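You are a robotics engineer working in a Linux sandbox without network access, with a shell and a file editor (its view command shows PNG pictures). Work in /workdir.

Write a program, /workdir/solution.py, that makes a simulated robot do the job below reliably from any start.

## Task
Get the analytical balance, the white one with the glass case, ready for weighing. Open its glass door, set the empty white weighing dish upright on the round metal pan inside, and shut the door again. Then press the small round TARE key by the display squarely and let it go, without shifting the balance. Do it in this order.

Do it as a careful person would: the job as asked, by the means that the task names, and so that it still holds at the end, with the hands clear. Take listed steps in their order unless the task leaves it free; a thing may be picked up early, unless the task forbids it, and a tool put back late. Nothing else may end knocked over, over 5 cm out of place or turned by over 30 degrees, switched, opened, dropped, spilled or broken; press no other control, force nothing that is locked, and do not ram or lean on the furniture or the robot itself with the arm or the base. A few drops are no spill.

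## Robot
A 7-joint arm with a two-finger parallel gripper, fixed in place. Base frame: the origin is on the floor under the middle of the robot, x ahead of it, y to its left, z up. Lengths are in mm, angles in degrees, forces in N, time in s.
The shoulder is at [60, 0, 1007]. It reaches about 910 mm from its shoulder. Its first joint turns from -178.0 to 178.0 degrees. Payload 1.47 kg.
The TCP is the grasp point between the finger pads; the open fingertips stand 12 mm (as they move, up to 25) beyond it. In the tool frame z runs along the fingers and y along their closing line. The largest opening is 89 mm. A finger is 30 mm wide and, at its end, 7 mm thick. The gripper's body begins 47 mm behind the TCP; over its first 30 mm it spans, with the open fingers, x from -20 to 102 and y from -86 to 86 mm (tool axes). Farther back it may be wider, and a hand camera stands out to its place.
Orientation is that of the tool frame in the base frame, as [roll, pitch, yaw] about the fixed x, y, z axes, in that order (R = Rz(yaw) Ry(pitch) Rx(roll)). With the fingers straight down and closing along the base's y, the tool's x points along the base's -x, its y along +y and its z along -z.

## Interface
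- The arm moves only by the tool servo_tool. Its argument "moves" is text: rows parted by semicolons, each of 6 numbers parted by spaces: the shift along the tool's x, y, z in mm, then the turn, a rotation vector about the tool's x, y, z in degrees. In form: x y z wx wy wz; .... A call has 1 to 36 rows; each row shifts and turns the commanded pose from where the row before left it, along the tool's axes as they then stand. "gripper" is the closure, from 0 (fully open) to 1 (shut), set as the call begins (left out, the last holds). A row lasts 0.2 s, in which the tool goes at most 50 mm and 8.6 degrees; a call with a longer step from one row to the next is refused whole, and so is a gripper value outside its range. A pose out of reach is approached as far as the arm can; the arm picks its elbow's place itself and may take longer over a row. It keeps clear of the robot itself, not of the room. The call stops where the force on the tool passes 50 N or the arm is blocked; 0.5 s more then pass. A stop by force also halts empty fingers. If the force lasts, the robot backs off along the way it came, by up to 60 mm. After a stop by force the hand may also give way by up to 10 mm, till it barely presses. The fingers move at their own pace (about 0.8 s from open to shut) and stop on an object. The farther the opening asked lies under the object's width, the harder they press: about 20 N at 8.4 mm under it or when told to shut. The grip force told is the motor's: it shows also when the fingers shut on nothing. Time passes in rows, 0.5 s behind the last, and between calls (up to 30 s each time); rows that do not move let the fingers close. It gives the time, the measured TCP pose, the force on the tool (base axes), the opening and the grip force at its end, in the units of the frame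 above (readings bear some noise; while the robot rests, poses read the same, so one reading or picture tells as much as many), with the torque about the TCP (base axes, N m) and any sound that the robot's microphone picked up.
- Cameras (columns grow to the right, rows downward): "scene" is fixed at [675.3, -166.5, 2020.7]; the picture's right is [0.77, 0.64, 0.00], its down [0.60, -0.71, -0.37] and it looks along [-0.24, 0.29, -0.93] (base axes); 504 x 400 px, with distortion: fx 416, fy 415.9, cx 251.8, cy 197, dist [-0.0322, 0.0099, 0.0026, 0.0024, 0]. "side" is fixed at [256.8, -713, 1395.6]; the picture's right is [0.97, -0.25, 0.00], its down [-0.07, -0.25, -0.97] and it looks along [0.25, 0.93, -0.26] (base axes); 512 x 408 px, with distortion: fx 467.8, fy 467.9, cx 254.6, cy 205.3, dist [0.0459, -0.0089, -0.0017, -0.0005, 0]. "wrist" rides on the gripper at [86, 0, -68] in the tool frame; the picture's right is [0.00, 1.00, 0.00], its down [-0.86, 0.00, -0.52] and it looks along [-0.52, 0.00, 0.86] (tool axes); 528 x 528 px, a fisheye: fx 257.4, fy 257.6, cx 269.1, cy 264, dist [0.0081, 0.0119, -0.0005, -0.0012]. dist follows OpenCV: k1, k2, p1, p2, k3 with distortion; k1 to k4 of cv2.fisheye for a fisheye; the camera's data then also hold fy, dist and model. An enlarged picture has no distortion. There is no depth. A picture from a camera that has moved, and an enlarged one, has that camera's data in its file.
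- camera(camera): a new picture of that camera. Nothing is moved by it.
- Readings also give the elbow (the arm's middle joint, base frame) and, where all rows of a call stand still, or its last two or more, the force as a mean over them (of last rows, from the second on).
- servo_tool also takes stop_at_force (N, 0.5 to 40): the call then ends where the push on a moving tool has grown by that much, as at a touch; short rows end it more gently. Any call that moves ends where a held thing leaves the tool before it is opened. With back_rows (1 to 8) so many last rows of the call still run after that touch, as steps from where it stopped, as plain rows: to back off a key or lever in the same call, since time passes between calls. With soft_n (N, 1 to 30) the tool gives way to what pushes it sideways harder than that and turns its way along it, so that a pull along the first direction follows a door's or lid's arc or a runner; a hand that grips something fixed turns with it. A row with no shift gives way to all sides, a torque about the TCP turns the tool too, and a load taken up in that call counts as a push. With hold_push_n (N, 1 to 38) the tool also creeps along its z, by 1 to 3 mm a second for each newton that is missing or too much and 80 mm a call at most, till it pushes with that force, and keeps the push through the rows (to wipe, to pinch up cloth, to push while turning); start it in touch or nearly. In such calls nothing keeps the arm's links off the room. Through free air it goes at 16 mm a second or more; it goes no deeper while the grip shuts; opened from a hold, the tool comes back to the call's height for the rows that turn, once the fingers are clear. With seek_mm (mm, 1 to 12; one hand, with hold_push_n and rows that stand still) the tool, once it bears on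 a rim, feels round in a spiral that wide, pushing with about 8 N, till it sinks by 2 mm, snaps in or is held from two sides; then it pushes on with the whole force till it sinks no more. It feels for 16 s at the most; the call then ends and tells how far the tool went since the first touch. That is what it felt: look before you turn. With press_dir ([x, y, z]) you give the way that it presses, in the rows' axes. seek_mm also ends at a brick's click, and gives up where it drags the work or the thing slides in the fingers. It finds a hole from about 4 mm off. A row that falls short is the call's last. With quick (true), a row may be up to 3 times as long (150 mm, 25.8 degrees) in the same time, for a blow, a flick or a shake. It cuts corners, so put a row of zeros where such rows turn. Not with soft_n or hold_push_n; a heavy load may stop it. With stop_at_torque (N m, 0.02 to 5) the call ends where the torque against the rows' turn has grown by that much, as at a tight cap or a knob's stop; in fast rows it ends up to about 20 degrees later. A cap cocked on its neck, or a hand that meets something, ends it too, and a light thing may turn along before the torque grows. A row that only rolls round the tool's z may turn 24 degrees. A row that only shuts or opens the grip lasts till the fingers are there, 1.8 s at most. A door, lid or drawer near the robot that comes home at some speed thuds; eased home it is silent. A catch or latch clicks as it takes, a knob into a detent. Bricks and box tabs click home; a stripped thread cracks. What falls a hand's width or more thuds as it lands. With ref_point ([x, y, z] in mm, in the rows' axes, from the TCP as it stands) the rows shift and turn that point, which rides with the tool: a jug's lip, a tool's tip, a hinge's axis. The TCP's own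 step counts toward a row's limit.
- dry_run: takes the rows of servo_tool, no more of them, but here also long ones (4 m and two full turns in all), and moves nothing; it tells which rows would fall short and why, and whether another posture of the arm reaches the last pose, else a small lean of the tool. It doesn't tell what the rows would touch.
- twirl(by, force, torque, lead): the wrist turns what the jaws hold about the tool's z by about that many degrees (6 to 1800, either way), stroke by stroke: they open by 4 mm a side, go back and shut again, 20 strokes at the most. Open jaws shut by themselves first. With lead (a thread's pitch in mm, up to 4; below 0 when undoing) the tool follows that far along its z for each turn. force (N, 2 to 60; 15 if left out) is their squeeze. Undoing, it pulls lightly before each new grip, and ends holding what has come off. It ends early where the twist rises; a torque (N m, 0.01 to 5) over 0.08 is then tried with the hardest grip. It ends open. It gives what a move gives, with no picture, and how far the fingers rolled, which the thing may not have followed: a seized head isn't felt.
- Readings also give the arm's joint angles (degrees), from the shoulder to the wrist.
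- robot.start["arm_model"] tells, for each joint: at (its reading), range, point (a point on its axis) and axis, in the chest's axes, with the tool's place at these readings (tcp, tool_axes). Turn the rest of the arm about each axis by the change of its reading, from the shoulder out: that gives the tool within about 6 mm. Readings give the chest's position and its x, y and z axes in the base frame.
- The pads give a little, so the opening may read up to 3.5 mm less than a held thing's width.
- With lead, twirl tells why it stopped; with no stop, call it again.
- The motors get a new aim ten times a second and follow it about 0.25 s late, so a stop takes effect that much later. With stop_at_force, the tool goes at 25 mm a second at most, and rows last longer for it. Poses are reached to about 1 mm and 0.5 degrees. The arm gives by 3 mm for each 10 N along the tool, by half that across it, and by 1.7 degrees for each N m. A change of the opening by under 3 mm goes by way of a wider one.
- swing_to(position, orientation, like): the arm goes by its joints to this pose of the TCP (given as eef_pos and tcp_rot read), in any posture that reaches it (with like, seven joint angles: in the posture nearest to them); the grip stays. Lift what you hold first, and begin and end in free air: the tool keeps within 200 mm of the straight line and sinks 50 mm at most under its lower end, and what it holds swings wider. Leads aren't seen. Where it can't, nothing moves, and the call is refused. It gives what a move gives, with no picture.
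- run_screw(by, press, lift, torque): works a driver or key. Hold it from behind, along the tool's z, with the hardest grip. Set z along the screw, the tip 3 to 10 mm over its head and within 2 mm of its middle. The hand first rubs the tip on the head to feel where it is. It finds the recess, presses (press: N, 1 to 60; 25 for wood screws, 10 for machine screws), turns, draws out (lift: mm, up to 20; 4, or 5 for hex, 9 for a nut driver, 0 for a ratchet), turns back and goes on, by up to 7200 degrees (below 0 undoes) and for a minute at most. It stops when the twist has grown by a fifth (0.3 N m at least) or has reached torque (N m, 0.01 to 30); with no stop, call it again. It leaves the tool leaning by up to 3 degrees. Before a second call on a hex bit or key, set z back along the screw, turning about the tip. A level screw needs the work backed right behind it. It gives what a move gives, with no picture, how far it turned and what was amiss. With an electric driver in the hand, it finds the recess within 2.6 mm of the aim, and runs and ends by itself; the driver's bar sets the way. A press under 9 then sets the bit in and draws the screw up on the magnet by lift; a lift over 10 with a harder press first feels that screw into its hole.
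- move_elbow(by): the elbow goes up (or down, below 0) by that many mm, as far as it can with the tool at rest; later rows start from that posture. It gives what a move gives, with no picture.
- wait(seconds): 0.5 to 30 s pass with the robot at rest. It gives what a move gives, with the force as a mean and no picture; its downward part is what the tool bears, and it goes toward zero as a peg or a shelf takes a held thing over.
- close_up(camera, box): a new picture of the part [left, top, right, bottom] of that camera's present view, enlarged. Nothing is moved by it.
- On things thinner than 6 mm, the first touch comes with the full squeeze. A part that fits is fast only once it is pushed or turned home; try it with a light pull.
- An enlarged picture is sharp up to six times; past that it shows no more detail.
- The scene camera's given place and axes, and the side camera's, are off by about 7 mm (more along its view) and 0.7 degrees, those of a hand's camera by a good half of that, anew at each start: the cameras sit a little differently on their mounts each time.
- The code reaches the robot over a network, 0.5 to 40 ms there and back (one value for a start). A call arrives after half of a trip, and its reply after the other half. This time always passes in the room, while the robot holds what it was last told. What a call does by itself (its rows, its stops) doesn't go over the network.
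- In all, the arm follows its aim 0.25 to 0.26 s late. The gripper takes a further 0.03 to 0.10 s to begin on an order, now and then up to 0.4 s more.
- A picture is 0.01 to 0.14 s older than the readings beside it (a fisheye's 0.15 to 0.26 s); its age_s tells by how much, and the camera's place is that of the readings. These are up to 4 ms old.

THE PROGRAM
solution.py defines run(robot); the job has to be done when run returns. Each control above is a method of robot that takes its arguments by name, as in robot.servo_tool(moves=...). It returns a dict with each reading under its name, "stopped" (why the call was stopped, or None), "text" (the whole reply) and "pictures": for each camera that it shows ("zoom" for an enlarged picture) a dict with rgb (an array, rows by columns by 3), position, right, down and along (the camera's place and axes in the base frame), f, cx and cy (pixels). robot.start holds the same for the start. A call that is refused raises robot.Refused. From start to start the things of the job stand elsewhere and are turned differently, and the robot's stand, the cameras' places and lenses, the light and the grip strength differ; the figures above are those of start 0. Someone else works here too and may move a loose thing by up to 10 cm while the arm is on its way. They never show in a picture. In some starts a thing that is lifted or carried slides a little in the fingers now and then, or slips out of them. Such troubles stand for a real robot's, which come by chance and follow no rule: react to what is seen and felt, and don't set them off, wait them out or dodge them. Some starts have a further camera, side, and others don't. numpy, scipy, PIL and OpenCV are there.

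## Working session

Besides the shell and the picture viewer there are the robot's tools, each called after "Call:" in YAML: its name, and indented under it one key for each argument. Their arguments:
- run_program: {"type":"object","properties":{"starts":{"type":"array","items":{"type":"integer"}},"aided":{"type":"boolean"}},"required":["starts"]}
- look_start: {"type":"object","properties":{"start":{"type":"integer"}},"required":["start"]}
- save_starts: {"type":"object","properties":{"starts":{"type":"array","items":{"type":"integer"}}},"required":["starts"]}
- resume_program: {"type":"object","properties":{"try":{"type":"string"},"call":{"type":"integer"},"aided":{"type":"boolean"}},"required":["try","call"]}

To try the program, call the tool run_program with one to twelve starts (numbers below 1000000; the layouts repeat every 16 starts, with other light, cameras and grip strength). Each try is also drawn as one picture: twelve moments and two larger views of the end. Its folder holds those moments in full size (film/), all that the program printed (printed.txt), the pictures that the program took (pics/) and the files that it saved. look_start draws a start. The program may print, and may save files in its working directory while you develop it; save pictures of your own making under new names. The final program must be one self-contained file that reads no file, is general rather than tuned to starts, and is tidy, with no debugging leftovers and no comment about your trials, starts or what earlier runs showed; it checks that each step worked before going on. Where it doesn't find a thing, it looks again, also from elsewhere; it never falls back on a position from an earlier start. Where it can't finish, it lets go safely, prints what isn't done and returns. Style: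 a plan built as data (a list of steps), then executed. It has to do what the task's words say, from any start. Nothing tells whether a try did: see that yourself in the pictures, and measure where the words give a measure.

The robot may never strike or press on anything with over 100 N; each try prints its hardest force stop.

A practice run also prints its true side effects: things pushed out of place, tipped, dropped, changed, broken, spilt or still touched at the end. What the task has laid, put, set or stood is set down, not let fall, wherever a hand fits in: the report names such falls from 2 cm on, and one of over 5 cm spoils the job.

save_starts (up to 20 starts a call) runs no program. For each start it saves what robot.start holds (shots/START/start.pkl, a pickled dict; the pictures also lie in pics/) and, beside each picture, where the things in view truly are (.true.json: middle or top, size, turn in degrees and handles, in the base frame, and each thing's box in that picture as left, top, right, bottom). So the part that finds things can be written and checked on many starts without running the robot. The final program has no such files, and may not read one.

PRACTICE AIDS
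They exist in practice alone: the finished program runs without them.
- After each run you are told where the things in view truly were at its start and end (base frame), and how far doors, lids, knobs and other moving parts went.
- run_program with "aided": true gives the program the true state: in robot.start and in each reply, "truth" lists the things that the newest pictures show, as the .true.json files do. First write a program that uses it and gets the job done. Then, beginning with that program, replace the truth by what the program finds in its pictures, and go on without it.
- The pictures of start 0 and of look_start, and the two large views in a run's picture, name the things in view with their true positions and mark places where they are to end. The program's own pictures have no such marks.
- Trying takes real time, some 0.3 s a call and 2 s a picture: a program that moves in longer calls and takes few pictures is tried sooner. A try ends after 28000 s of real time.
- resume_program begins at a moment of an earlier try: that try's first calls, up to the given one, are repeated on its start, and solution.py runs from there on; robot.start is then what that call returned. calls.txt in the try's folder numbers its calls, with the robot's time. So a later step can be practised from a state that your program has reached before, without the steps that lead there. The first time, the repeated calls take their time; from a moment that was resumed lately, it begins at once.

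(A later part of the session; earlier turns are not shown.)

```bash
cd /workdir && ls && wc -l src/*.py && cat build.sh && cat src/a_head.py src/b_arm.py
```

```text
armfit.py
build.sh
cache.py
core.py
dev_collect.py
dev_drop.py
dev_key.py
dev_log.py
dev_resume.py
dev_slip.py
devlib.py
drop.sh
ed.py
explore1.py
explore2.py
fake.py
geomfit.py
gf2.py
kin.py
last.sh
mkstate.py
mont.py
my
ov.py
pics
runs
shots
show_truth.py
slip.sh
solution.py
src
start0
study.py
study2.py
study3.py
study4.py
study5.py
t_beak.py
t_dish.py
t_onbal.py
t_pale.py
t_rec.py
t_rec2.py
t_spot.py
topdown.py
vis.py
why.py
   99 src/a_head.py
  126 src/b_arm.py
  290 src/c_sight.py
  114 src/d_move.py
  579 src/e_job.py
 1208 total
#!/bin/bash
# build.sh [dev tail]  -> solution.py ; core.py is always the plain program
cd /workdir
cat src/a_head.py src/b_arm.py src/c_sight.py src/d_move.py $(ls src/e_job.py 2>/dev/null) > core.py
if [ -n "$1" ]; then cat core.py $@ > solution.py; else cp core.py solution.py; fi
python3 -c "import ast;ast.parse(open('/workdir/solution.py').read())"
"""Get the analytical balance ready: open it, put the dish on the pan, shut it, press TARE.

Poses are 4x4 matrices, in mm and degrees. Work is laid out in the balance's frame: its origin
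is on the bench under the middle of the pan, x points from the door into the case, z up.
"""
from collections import namedtuple
from contextlib import suppress
from itertools import product

import cv2
import numpy as np
from scipy.ndimage import gaussian_filter1d, map_coordinates
from scipy.optimize import least_squares
from scipy.spatial.transform import Rotation

X, Y, Z = np.eye(3)


class Trouble(Exception):
    """A step did not work out; the text says what was seen or felt."""


# ---------------------------------------------------------------- poses

def pose(position=(0, 0, 0), turn=(0, 0, 0)):
    """A pose from a position and a rotation vector."""
    T = np.eye(4)
    T[:3, :3] = Rotation.from_rotvec(turn, degrees=True).as_matrix()
    T[:3, 3] = position
    return T


def inverse(T):
    return np.linalg.inv(T)


def apply(T, points):
    return np.asarray(points, float) @ T[:3, :3].T + T[:3, 3]


def turn_of(T):
    return Rotation.from_matrix(T[:3, :3]).as_rotvec(degrees=True)


def hand(position, yaw, pitch):
    """Tool pose: fingers heading along yaw, dipped by pitch, closing level, camera on top."""
    level = np.eye(4)
    level[:3, :3] = np.c_[Z, -Y, X]
    return pose(position, yaw * Z) @ pose(turn=pitch * Y) @ level


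def raised(T, height):
    return pose(height * Z) @ T


def densify(poses, mm, degrees):
    """Straight moves from the first pose through the others, cut into small steps."""
    steps = []
    for A, B in zip(poses, poses[1:]):
        D = inverse(A) @ B
        shift, turn = D[:3, 3], turn_of(D)
        n = int(np.ceil(max(np.linalg.norm(shift) / mm, np.linalg.norm(turn) / degrees, 1)))
        steps += [A @ pose(shift * k / n, turn * k / n) for k in range(1, n + 1)]
    return steps


# ---------------------------------------------------------------- shapes of the things

BENCH_GUESS = 900.0                          # usual bench height; the survey measures it
PAN_TOP, PAN_RADIUS = 74.0, 45.0
PANEL = pose((-180, 0, 55.9), -18 * Y)       # x up the sloping panel, z out of it
PANEL_SPAN = (-22.1, 98.9, 102.0)            # lower edge, upper edge, half width
DISPLAY_SPAN = (32.2, 72.2, 55.0)
KEY, KEY_RADIUS = np.array([0, -50, 2.0]), 11.0
HINGE = np.array([-89.0, 96.0, 0.0])
HANDLE, HANDLE_RADIUS = np.array([-109.0, -75.0, 285.0]), 4.0
DOOR_EDGE = np.array([-88.0, -34.0, 346.0])  # a point on the shut door's top edge
DISH_RADIUS, DISH_FOOT, DISH_HEIGHT = 39.7, 23.0, 24.0
DISH_RINGS = ((DISH_HEIGHT, DISH_RADIUS),)   # the height and radius of each circle that shows
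BEAKER_RINGS = ((111.0, 39.5), (2.0, 27.0))
BEAKER_SLAB = ((-40, -23, 0), (40, 23, 111))  # three of them, turned, cover the beaker

BENCH_BOX = ((-265, -3000, -900), (600, 3000, 0))
PANEL_BOX = ((-22, -102, -30), (99, 102, 0))                                  # in its own frame
BALANCE_BOXES = (
    ((-215, -102, 0), (150, 102, 49)), ((-38, -38, 0), (38, 38, PAN_TOP)),    # base, pan
    ((-160, -102, 0), (150, 102, 59)), ((85, -102, 0), (150, 102, 370)),      # floor, back
    ((-85, 93, 0), (85, 98, 350)), ((-85, -98, 0), (85, -93, 350)),           # side panes
    ((-88, -102, 346), (150, 102, 371)), ((-70, -80, 346), (-35, -45, 386)))  # roof, knob
DOOR_BOXES = (((-91, -100, 88), (-86, 97, 346)), ((-114, -80, 245), (-90, -70, 326)))
ROBOT_BOXES = (((5, -55, 700), (115, 55, 1010)),                              # base frame
               ((-110, 145, 700), (-50, 205, 1500)), ((-150, 100, 1490), (10, 270, 1600)))


def door_turn(angle):
    """Carries what is fixed to the shut door to where it is at this opening angle."""
    return pose(HINGE, -angle * Z) @ pose(-HINGE)


# ---------------------------------------------------------------- the arm's model

Obstacle = namedtuple("Obstacle", "frame low high")


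def gaps(centres, radii, obstacles):
    """The least distance from each set of spheres to any of the boxes."""
    least = np.full(centres.shape[:-2], np.inf)
    for frame, low, high in obstacles:
        local = (centres - frame[:3, 3]) @ frame[:3, :3]
        out = np.maximum(np.subtract(low, local), local - np.array(high))
        distance = np.linalg.norm(np.maximum(out, 0), axis=-1) + np.minimum(out.max(-1), 0)
        least = np.minimum(least, (distance - radii).min(-1))
    return least


def hand_spheres(opening, held=None):
    """Spheres (x, y, z, radius in the tool frame) over the gripper, its camera and a held dish."""
    half = opening / 2
    spheres = [(92, 0, -80, 22), (58, 0, -108, 14), (0, 0, -145, 44)]
    for s in (-1, 1):
        spheres += [(x, s * (half + 4), 10, 5) for x in (-11, 11)]
        spheres += [(0, s * (half + 4), -12, 14), (0, s * (half + 14), -35, 15),
                    (0, s * max(half + 30, 45), -55, 12), (0, s * max(half + 15, 45), -80, 12),
                    (0, s * 25, -72, 28), (0, s * 18, -110, 36),
                    (-42, s * 8, -88, 18), (-42, s * 8, -107, 18)]
    if held is not None:
        spheres += [(*apply(held @ pose(turn=angle * Z), (28, 0, 12)), 12)
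                    for angle in range(0, 360, 30)]
    return np.array(spheres, float)


def hand_gap(poses, spheres, obstacles):
    centres = np.array([apply(T, spheres[:, :3]) for T in poses])
    return gaps(centres, spheres[:, 3], obstacles).min()


class Chain:
    """Kinematics of the arm, for many postures (rows of joint angles) at once."""

    # Spheres about the wrist: along the forearm, along the wrist's axis, radius.
    FOREARM = np.array([(0, 20, 46), (0, -20, 45), (0, -52, 45), (-55, -50, 44), (-105, -35, 46),
                        (-165, 0, 50), (-215, 0, 48), (-270, -10, 54)], float)

    def __init__(self, start):
        model = start["arm_model"]
        chest = np.array(start["chest position"], float)
        self.zero = np.array(model["at"], float)
        self.limits = np.array(model["range"], float)
        self.points = np.array(model["point"]) + chest
        self.axes = np.array(model["axis"]) / np.linalg.norm(model["axis"], axis=1)[:, None]
        self.tool = pose(np.array(model["tcp"]) + chest)
        self.tool[:3, :3] = Rotation.from_matrix(np.array(model["tool_axes"]).T).as_matrix()

    def forward(self, Q):
        """Tool poses, and a point and the axis of each joint."""
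        T = np.tile(np.eye(4), (len(Q), 1, 1))
        points, axes = [], []
        for point, axis, angle in zip(self.points, self.axes, np.radians(Q - self.zero).T):
            points.append(T[:, :3, :3] @ point + T[:, :3, 3])
            axes.append(T[:, :3, :3] @ axis)
            joint = np.tile(np.eye(4), (len(Q), 1, 1))
            joint[:, :3, :3] = Rotation.from_rotvec(angle[:, None] * axis).as_matrix()
            joint[:, :3, 3] = point - joint[:, :3, :3] @ point
            T = T @ joint
        return T @ self.tool, np.stack(points, 1), np.stack(axes, 1)

    def jacobian(self, Q):
        """Tool poses and Jacobians, with lengths in units of 300 mm."""
        T, points, axes = self.forward(Q)
        linear = np.cross(axes, T[:, None, :3, 3] - points) / 300
        return T, np.concatenate([linear, axes], 2).transpose(0, 2, 1)

    def reach(self, Q, goal, rounds=2):
        """The least joint motion toward the goal, which is how the arm follows rows."""
        for _ in range(rounds):
            T, J = self.jacobian(Q)
            turn = Rotation.from_matrix(goal[:3, :3] @ T[:, :3, :3].transpose(0, 2, 1))
            error = np.c_[(goal[:3, 3] - T[:, :3, 3]) / 300, turn.as_rotvec()]
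            Jt = J.transpose(0, 2, 1)
            step = (Jt @ np.linalg.solve(J @ Jt + 1e-4 * np.eye(6), error[..., None]))[..., 0]
            Q = Q + np.degrees(step * np.minimum(1, 0.4 / (abs(step).max(1)[:, None] + 1e-9)))
        return Q

    def swivel(self, q, sense, count, step=15.0):
        """Postures that leave the tool where it is, as the elbow swings one way from q."""
        goal = self.forward(q[None])[0][0]
        postures, heading = [], None
        for _ in range(count):
            free = np.linalg.svd(self.jacobian(q[None])[1][0])[2][-1]
            heading = free * (sense * np.sign(free[2]) if heading is None else np.sign(free @ heading))
            q = self.reach((q + step * heading)[None], goal, 3)[0]
            postures.append(q)
        return np.array(postures)

    def ease(self, Q, goal, obstacles):
        """Room to spare, in mm: from obstacles, the robot itself, joint limits and full stretch."""
        T, points, axes = self.forward(Q)
        short = np.linalg.norm(T[:, :3, 3] - goal[:3, 3], axis=1)
        elbow, wrist, flange = points[:, 3], points[:, 5], points[:, 6]
        along, across, ahead = axes[:, 4], axes[:, 5], T[:, :3, 2]
        links = [(wrist + a * along + b * across, r) for a, b, r in self.FOREARM]
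        links += [(flange - back * ahead, 44) for back in (0, 50, 97)]
        links += [((wrist + flange - 97 * ahead) / 2, 45)]
        outer = len(links)
        links += [(elbow + side * axes[:, 3], 55) for side in (-55, 0, 35)]
        links += [(elbow - 60 * axes[:, 3] + 80 * along, 50), ((points[:, 1] + elbow) / 2, 70)]
        centres, radii = np.stack([c for c, _ in links], 1), np.array([r for _, r in links])
        own = [Obstacle(np.eye(4), *box) for box in ROBOT_BOXES]
        limit = np.minimum(Q - self.limits[:, 0], self.limits[:, 1] - Q).min(1)
        agility = np.linalg.svd(self.jacobian(Q)[1], compute_uv=False)[:, -1]
        return np.min([gaps(centres, radii, obstacles), gaps(centres, radii, own[1:]),
                       gaps(centres[:, :outer], radii[:outer], own[:1]),
                       3 * limit - 10, 3 * (166 - Q[:, 3]), 500 * agility - 20, 200 - 25 * short], 0)

    def ease_along(self, Q, start, route):
        """The least ease along a route of (pose, obstacles), and the postures at its end."""
        least = np.full(len(Q), np.inf)
        for goal, obstacles in route:
            for T in densify([start, goal], 25, 7):
                Q = self.reach(Q, T)
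                least = np.minimum(least, self.ease(Q, T, obstacles))
            start = goal
        return least, Q
```

```bash
cd /workdir && cat src/c_sight.py
```

```text
# ---------------------------------------------------------------- pictures

SURE, CERTAIN = 0.65, 0.75        # shares of an outline that must show for it to be believed


class View:
    """A picture, with the place and the lens of its camera."""

    GRIPPER_ROWS = 295, 408       # in the wrist picture: where the fingers and the body begin

    def __init__(self, picture, mount=np.eye(4)):
        axes = np.array([picture[name] for name in ("right", "down", "along")], float).T
        self.stated = pose(picture["position"], Rotation.from_matrix(axes).as_rotvec(degrees=True))
        self.mount = mount
        self.focal = np.array([picture["f"], picture.get("fy", picture["f"])])
        self.centre = np.array([picture["cx"], picture["cy"]])
        self.dist = picture.get("dist", np.zeros(5))
        self.fisheye = picture.get("model") == "fisheye"
        rgb = np.asarray(picture["rgb"], np.float32)
        self.rgb = cv2.GaussianBlur(rgb, (0, 0), 0.6)
        if self.fisheye:
            rows, columns = np.indices(rgb.shape[:2])
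            hidden = (rows > self.GRIPPER_ROWS[0]) & (self.rgb.max(2) < 70)
            hidden |= rows > self.GRIPPER_ROWS[1]
            hidden |= np.hypot(columns - self.centre[0], rows - self.centre[1]) > 1.1 * self.focal[0]
            self.rgb[cv2.dilate(hidden.astype(np.uint8), np.ones((3, 3))) > 0] = np.nan

    @property
    def place(self):
        return self.stated @ self.mount

    def project(self, points):
        """Pixels of points in the base frame; those far out of sight land outside the picture."""
        local = apply(inverse(self.place), points)
        across = np.linalg.norm(local[..., :2], axis=-1, keepdims=True) + 1e-9
        way, angle = local[..., :2] / across, np.arctan2(across, local[..., 2:])
        if self.fisheye:
            angle = np.minimum(angle, 1.5)
            flat = way * angle * np.polyval([*self.dist[::-1], 1], angle ** 2)
        else:
            k1, k2, p1, p2, k3 = self.dist
            radius = np.tan(np.minimum(angle, 0.9))
            flat = way * radius
            skew = 2 * (flat @ [p2, p1])[..., None]
            flat = flat * (np.polyval([k3, k2, k1, 1], radius ** 2) + skew) + radius ** 2 * [p2, p1]
        return flat * self.focal + self.centre

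    def colours(self, pixels):
        """Colours at a 2-D array of pixels; NaN where nothing of the room is seen."""
        return cv2.remap(self.rgb, pixels.astype(np.float32), None, cv2.INTER_LINEAR,
                         borderMode=cv2.BORDER_CONSTANT, borderValue=(np.nan,) * 3)

    def flatten(self, frame, xs, ys):
        """The picture as it falls on a grid in the frame's xy plane, and the grid's points."""
        grid = apply(frame, np.stack(np.broadcast_arrays(xs[:, None], ys, 0.0), -1))
        return self.colours(self.project(grid)), grid

    def edges(self, outline, reach):
        """Seeks the outline's edges within reach pixels: normals, pixels, found, in sight."""
        pixels = self.project(outline.points)
        along = self.project(outline.points + 0.1 * outline.ways) - pixels
        along /= np.linalg.norm(along, axis=1, keepdims=True) + 1e-12
        normals = np.c_[along[:, 1], -along[:, 0]]
        offsets = np.arange(-reach - 1, reach + 1.1, 0.25)
        lines = pixels[:, None] + offsets[:, None] * normals[:, None]
        profile = np.mean([self.colours(lines + k * along[:, None]) for k in (-1.5, 0, 1.5)], (0, 3))
        slope = gaussian_filter1d(profile, 1.5, axis=1, order=1, truncate=3) * 4
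        seen = np.isfinite(slope[:, len(offsets) // 2])
        sign = outline.contrast[:, None]
        slope = np.where(sign == 0, abs(slope), sign * slope)
        before, here, after = slope[:, :-2], slope[:, 1:-1], slope[:, 2:]
        peaks = (here > before) & (here >= after) & (here > 2)
        merit = np.where(peaks, here, 0) * np.exp(-0.8 * (offsets[1:-1] / reach) ** 2)
        best = np.arange(len(pixels)), merit.argmax(1)
        found = peaks[best]
        bend = np.where(found, before[best] - 2 * here[best] + after[best], -1)
        shift = np.where(found, offsets[1:-1][best[1]] + (before[best] - after[best]) / bend / 8, 0)
        return normals, pixels + shift[:, None] * normals, found, seen


# Points on edges, the way each edge runs, and whether its left side is the brighter (1), the
# darker (-1) or either (0).
Outline = namedtuple("Outline", "points ways contrast")


def straight(a, b, count, contrast):
    a, b = np.array(a, float), np.array(b, float)
    points = a + np.linspace(0.08, 0.92, count)[:, None] * (b - a)
    return Outline(points, np.tile((b - a) / np.linalg.norm(b - a), (count, 1)), np.full(count, contrast))


def ring(centre, radius, count, contrast, middle=0.0, span=360.0):
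    angles = np.radians(middle + span * ((np.arange(count) + 0.5) / count - 0.5))[:, None]
    out, on = np.cos(angles) * X + np.sin(angles) * Y, np.cos(angles) * Y - np.sin(angles) * X
    return Outline(centre + radius * out, on, np.full(count, contrast))


def oblong(span, contrast):
    """The near, right, far and left sides of a field on the panel."""
    near, far, half = span
    corners = [(near, half, 0), (near, -half, 0), (far, -half, 0), (far, half, 0)]
    return [straight(corners[k], corners[(k + 1) % 4], (14, 8)[k % 2], contrast) for k in range(4)]


def joined(frame, outlines):
    points, ways, contrast = (np.concatenate(part) for part in zip(*outlines))
    return Outline(apply(frame, points), ways @ frame[:3, :3].T, contrast)


def fit_edges(views, shape, guess, spread, reaches):
    """Adjusts numbers till the outline shape(numbers, view) lies on the edges in the views.

    Gives the numbers and, for each view, the share of the outline in sight that is borne out.
    """
    guess = numbers = np.array(guess, float)

    def misfits(numbers):
        outlines = (shape(numbers, view) for view in views)
        return [((view.project(outline.points) - pixels) * normals).sum(1)[found]
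                for view, outline, (normals, pixels, found, _) in zip(views, outlines, marks)]

    for reach in reaches:
        marks = [view.edges(shape(numbers, view), reach) for view in views]
        scale = max(reach / 6, 0.4)

        def cost(numbers):
            off = np.concatenate(misfits(numbers)) / scale
            return np.r_[np.sign(off) * np.sqrt(np.log1p(off ** 2)), (numbers - guess) / spread]

        numbers = least_squares(cost, numbers, xtol=1e-4, ftol=1e-4).x
    return numbers, np.array([np.sum(abs(off) < 1) / max(seen.sum(), len(seen) / 2)
                              for off, (*_, seen) in zip(misfits(numbers), marks)])


def best_of(fits):
    """Of pairs of a result and its support, the one with the most support."""
    return max(fits, key=lambda fit: np.mean(fit[1]))


def summits(score, count, apart):
    """The indices of the highest places in a map, no two of them close together."""
    score, places = np.nan_to_num(score, nan=-np.inf), []
    rows, columns = np.indices(score.shape)
    for _ in range(count):
        place = np.unravel_index(score.argmax(), score.shape)
        places.append(place)
        score = np.where(np.hypot(rows - place[0], columns - place[1]) < apart, -np.inf, score)
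    return places


# ---------------------------------------------------------------- seeing the balance

def balance_outline(balance, view):
    """The edges of the balance that show sharply from where the view's camera is."""
    eye = apply(inverse(balance), view.stated[:3, 3])
    x, y, _ = apply(inverse(PANEL), eye)
    near, _, half = PANEL_SPAN
    sharp = x > near, y > -half, True, y < half
    sides = [side for side, shows in zip(oblong(PANEL_SPAN, 1), sharp) if shows]
    panel = joined(PANEL, sides + oblong(DISPLAY_SPAN, -1) + [ring(KEY, KEY_RADIUS, 16, -1)])
    pan = ring(PAN_TOP * Z, PAN_RADIUS, 20, -1, np.degrees(np.arctan2(-eye[1], -eye[0])), 160)
    return joined(balance, [panel, pan])


def fit_balance(views, balance, spread, reaches, mount_spread=None):
    """Refines the balance's frame; with mount_spread also how the views' camera is mounted."""
    mount = views[0].mount
    outlines = {view: balance_outline(balance, view) for view in views}

    def moved(numbers):
        return balance @ pose(numbers[:3], numbers[3] * Z)

    def shape(numbers, view):
        if mount_spread is not None:
            view.mount = mount @ pose(numbers[4:7], numbers[7:])
        return joined(moved(numbers) @ inverse(balance), [outlines[view]])

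    spread = np.r_[spread, () if mount_spread is None else mount_spread]
    numbers, support = fit_edges(views, shape, np.zeros(len(spread)), spread, reaches)
    return moved(numbers), support


def spot_balance(view, bench):
    """Finds the balance anywhere in a view by its green display: its frame and the support."""
    near, far, half = DISPLAY_SPAN
    middle, cell = apply(PANEL, (near + far) / 2 * X), 4.0
    rgb, grid = view.flatten(pose((bench + middle[2]) * Z), np.arange(-500, 1200, cell),
                             np.arange(-1100, 1100, cell))
    green = np.nan_to_num((rgb @ [-0.5, 1, -0.5]) / (rgb.mean(2) + 60)).astype(np.float32)
    u, v = (np.indices((45, 45)) - 22) * cell
    yaws, scores = np.arange(0, 180, 6), []
    for c, s in zip(np.cos(np.radians(yaws)), np.sin(np.radians(yaws))):
        beyond = np.maximum(abs(c * u + s * v) - (far - near) / 2, abs(c * v - s * u) - half)
        inside, around = beyond < 0, (beyond >= 0) & (beyond < 20)
        scores.append(cv2.filter2D(green, -1, inside / inside.sum() - around / around.sum()))
    fits = []
    for place in summits(np.max(scores, 0), 3, 60 / cell):
        yaw = yaws[np.argmax([score[place] for score in scores])]
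        for flip in (0, 180):
            guess = pose(grid[place], (yaw + flip) * Z) @ pose(-middle)
            balance, support = fit_balance([view], guess, (20, 20, 20, 10), (6, 4, 2))
            fits.append((balance, support[0]))
    return best_of(fits)


def handle_outline(balance, angle, view):
    """The two flanks of the door handle's bar."""
    middle = apply(balance @ door_turn(angle), HANDLE)
    left = np.cross(Z, middle - view.place[:3, 3])
    left *= HANDLE_RADIUS / np.linalg.norm(left)
    return joined(np.eye(4), [straight(middle + side * (left + 24 * Z), middle + side * (left - 24 * Z), 10, 1)
                              for side in (-1, 1)])


def spot_door(views, balance, low=-1.0, high=101.0):
    """The door's opening angle, told by where its handle is, and the support."""
    def shape(numbers, view):
        return handle_outline(balance, numbers[0], view)

    angles = np.arange(low, high, 0.5)
    borne = [np.mean([view.edges(shape([angle], view), 1)[2] for view in views]) for angle in angles]
    fits = [fit_edges(views, shape, [angles[k]], 3, (2, 1.5))
            for k, _ in summits(np.c_[borne], 3, 5)]
    (angle,), support = best_of(fits)
    return angle, support.max()


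def display_look(view, balance):
    """The figures on the display, as a map of how much darker they are than its ground."""
    near, far, half = DISPLAY_SPAN
    rgb, _ = view.flatten(balance @ PANEL, np.arange(near + 3, far - 3), np.arange(3 - half, half - 3))
    grey = cv2.GaussianBlur(rgb.mean(2), (0, 0), 1)
    ink, ground = np.nanpercentile(grey, (3, 80))
    return (ground - grey) / (ground - ink)


# ---------------------------------------------------------------- seeing the dish and the beaker

# How far a round thing may be off the guess: mm in x, y and z, degrees of tilt about x and y.
STANDING, ASKEW = (3, 3, 0.5, 0.5, 0.5), (5, 5, 5, 15, 15)


def roundness(view, frame, radius, xs, ys):
    """For each point of a grid in the frame's plane: how well a circle's edge shows around it."""
    cell = xs[1] - xs[0]
    size = int(radius / cell) + 3
    margin = cell * np.arange(1, size + 1)
    wide = [np.r_[axis[0] - margin[::-1], axis, axis[-1] + margin] for axis in (xs, ys)]
    rgb, _ = view.flatten(frame, *wide)
    du, dv = np.nan_to_num(np.gradient(rgb.mean(2), cell))
    slant = (du + 1j * dv) ** 2 / (du ** 2 + dv ** 2 + 1.5 ** 2)
    u, v = (np.indices((2 * size + 1,) * 2) - size) * cell
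    band = np.exp(-((np.hypot(u, v) - radius) / cell) ** 2)
    kernel = band / band.sum() * np.exp(2j * np.arctan2(v, u))
    score = cv2.filter2D(slant.real, -1, kernel.real) + cv2.filter2D(slant.imag, -1, kernel.imag)
    return score[size:-size, size:-size]


def fit_round(views, rings, frame, spread=STANDING, reaches=(4, 2)):
    """Refines a round thing's frame (the middle of its foot) by its rings; also gives the support."""
    outlines = [ring(height * Z, radius, 48, 0) for height, radius in rings]
    top = rings[0][0] * Z

    def moved(numbers):
        return frame @ pose(top + numbers[:3], (*numbers[3:], 0)) @ pose(-top)

    numbers, support = fit_edges(views, lambda numbers, view: joined(moved(numbers), outlines),
                                 np.zeros(5), spread, reaches)
    return moved(numbers), support.mean()


def spot_round(views, rings, ground, xs, ys, spread=STANDING, count=4):
    """Seeks a round thing that stands on the ground's plane between the limits xs and ys.

    Gives the frames and supports of the likeliest places.
    """
    xs, ys = np.arange(*xs, 2.0), np.arange(*ys, 2.0)
    score = sum(roundness(view, ground @ pose(height * Z), radius, xs, ys)
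                for view in views for height, radius in rings)
    return [fit_round(views, rings, ground @ pose((xs[i], ys[j], 0)), spread)
            for i, j in summits(score, count, 10)]


def is_pale(views, dish):
    """Whether the inside of what seems a dish is light enough to be the white one."""
    span = np.arange(-18, 19, 3.0)
    insides = [view.flatten(dish @ pose(DISH_HEIGHT / 2 * Z), span, span)[0] for view in views]
    return np.nanmedian(insides) > 130
```

```bash
cd /workdir && cat src/d_move.py
```

```text
# ---------------------------------------------------------------- moving the arm

Pace = namedtuple("Pace", "mm degrees touch")       # a row's length; the push (N) that stops it
BRISK, SMOOTH, GENTLE = Pace(28, 6, None), Pace(18, 4, None), Pace(12, 2.5, None)
WARY, FEELING = Pace(5, 2, 4.0), Pace(0.5, 0.5, 1.5)
WIDE = 89.0
ROOMY = 40.0                                        # ease beyond this is not worth a detour


class Arm:
    """Moves the tool, and keeps the last readings and the pose that it is aiming at."""

    def __init__(self, robot):
        self.robot, self.chain = robot, Chain(robot.start)
        self.note(robot.start)
        self.aim = self.pose

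    def note(self, reply):
        self.pose = pose(reply["eef_pos"])
        self.pose[:3, :3] = Rotation.from_euler("xyz", reply["tcp_rot"], degrees=True).as_matrix()
        self.joints = np.array(reply["joint angles"], float)
        self.force = np.array(reply.get("mean force", reply["force"]), float)
        self.opening, self.stopped, self.told = reply["opening"], reply["stopped"], reply["text"]

    def settle(self):
        """Lets the arm come to rest; the next move starts from where it then is."""
        self.note(self.robot.wait(seconds=0.5))
        self.aim = self.pose

    def run_rows(self, steps, **options):
        """Sends one row for each pose. Tells why the arm stopped short, or None."""
        for first in range(0, len(steps), 36):
            rows = []
            for T in steps[first:first + 36]:
                D, self.aim = inverse(self.aim) @ T, T
                rows.append(" ".join(f"{value:.4f}" for value in (*D[:3, 3], *turn_of(D))))
            self.note(self.robot.servo_tool(moves="; ".join(rows), **options))
            why = self.hindrance()
            if why:
                self.settle()
                return why
        return None

    def hindrance(self):
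        if "leant" in self.told:
            return "the arm leant on something"
        behind = np.linalg.norm(self.pose[:3, 3] - self.aim[:3, 3])
        return self.stopped or (f"the tool fell short by {behind:.0f} mm" if behind > 12 else None)

    def try_move(self, poses, pace):
        options = {"stop_at_force": pace.touch} if pace.touch else {}
        return self.run_rows(densify([self.aim, *poses], pace.mm, pace.degrees), **options)

    def move(self, poses, pace):
        why = self.try_move(poses, pace)
        if why:
            raise Trouble(f"a move was cut short: {why}")

    def grip(self, opening):
        closure = float(np.clip(1 - opening / WIDE, 0, 1))
        self.note(self.robot.servo_tool(moves="0 0 0 0 0 0", gripper=closure))

    def swing(self, T, posture):
        angles = Rotation.from_matrix(T[:3, :3]).as_euler("xyz", degrees=True)
        self.note(self.robot.swing_to(position=T[:3, 3].tolist(), orientation=angles.tolist(),
                                      like=posture.tolist()))
        self.aim = T
        why = self.hindrance()
        if why:
            self.settle()
            raise Trouble(f"a swing was cut short: {why}")

    def turn_base(self, angle):
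        """Turns the first joint alone, to this reading."""
        shoulder = self.chain.points[0]
        turn = pose(shoulder, (angle - self.joints[0]) * Z) @ pose(-shoulder)
        self.swing(turn @ self.aim, np.r_[angle, self.joints[1:]])

    def roll_toward(self, goal):
        """Turns the last joint alone, till the camera is on the same side as in the goal pose."""
        x, y, _ = self.aim[:3, :3].T @ goal[:3, 0]
        sense = np.sign(self.chain.axes[6] @ self.chain.tool[:3, 2])
        angle = (self.joints[6] + sense * np.degrees(np.arctan2(y, x)) + 180) % 360 - 180
        angle = np.clip(angle, *(self.chain.limits[6] + [20, -20]))
        for step in np.linspace(self.joints[6], angle, 4)[1:]:
            roll = pose(turn=sense * (step - self.joints[6]) * Z)
            self.swing(self.aim @ roll, np.r_[self.joints[:6], step])

    def best_swivel(self, obstacles, route, later=()):
        """The elbow's swing that leaves most room along a route, and then along a later one.

        Gives the ease along the first route and the postures that the swing goes through.
        """
        arcs = [np.r_[[self.joints], self.chain.swivel(self.joints, sense, 16)] for sense in (-1, 1)]
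        Q = np.concatenate(arcs)
        at_rest = self.chain.ease(Q, self.aim, obstacles).reshape(2, -1)
        at_rest[at_rest >= at_rest[0, 0]] = np.inf
        ease, Q = self.chain.ease_along(Q, self.aim, route)
        ease = np.minimum(ease.reshape(2, -1), np.minimum.accumulate(at_rest, 1))
        ahead = np.minimum(ease, self.chain.ease_along(Q, route[-1][0], later)[0].reshape(2, -1))
        merit = np.minimum(ease, ROOMY) + np.clip(ahead, -20, ROOMY) - 0.8 * np.arange(len(arcs[0]))
        side, k = np.unravel_index(merit.argmax(), merit.shape)
        return ease[side, k], arcs[side][1:k + 1]

    def make_room(self, obstacles, route, later=()):
        """Swings the elbow, with the tool at rest, to where it best keeps clear along a route."""
        with suppress(self.robot.Refused):
            for posture in self.best_swivel(obstacles, route, later)[1]:
                self.swing(self.aim, posture)
        (ease,), _ = self.chain.ease_along(self.joints[None], self.aim, route)
        if ease < min(0, self.chain.ease(self.joints[None], self.aim, obstacles)[0] - 1):
            raise Trouble("no posture of the arm keeps clear on the way")
```

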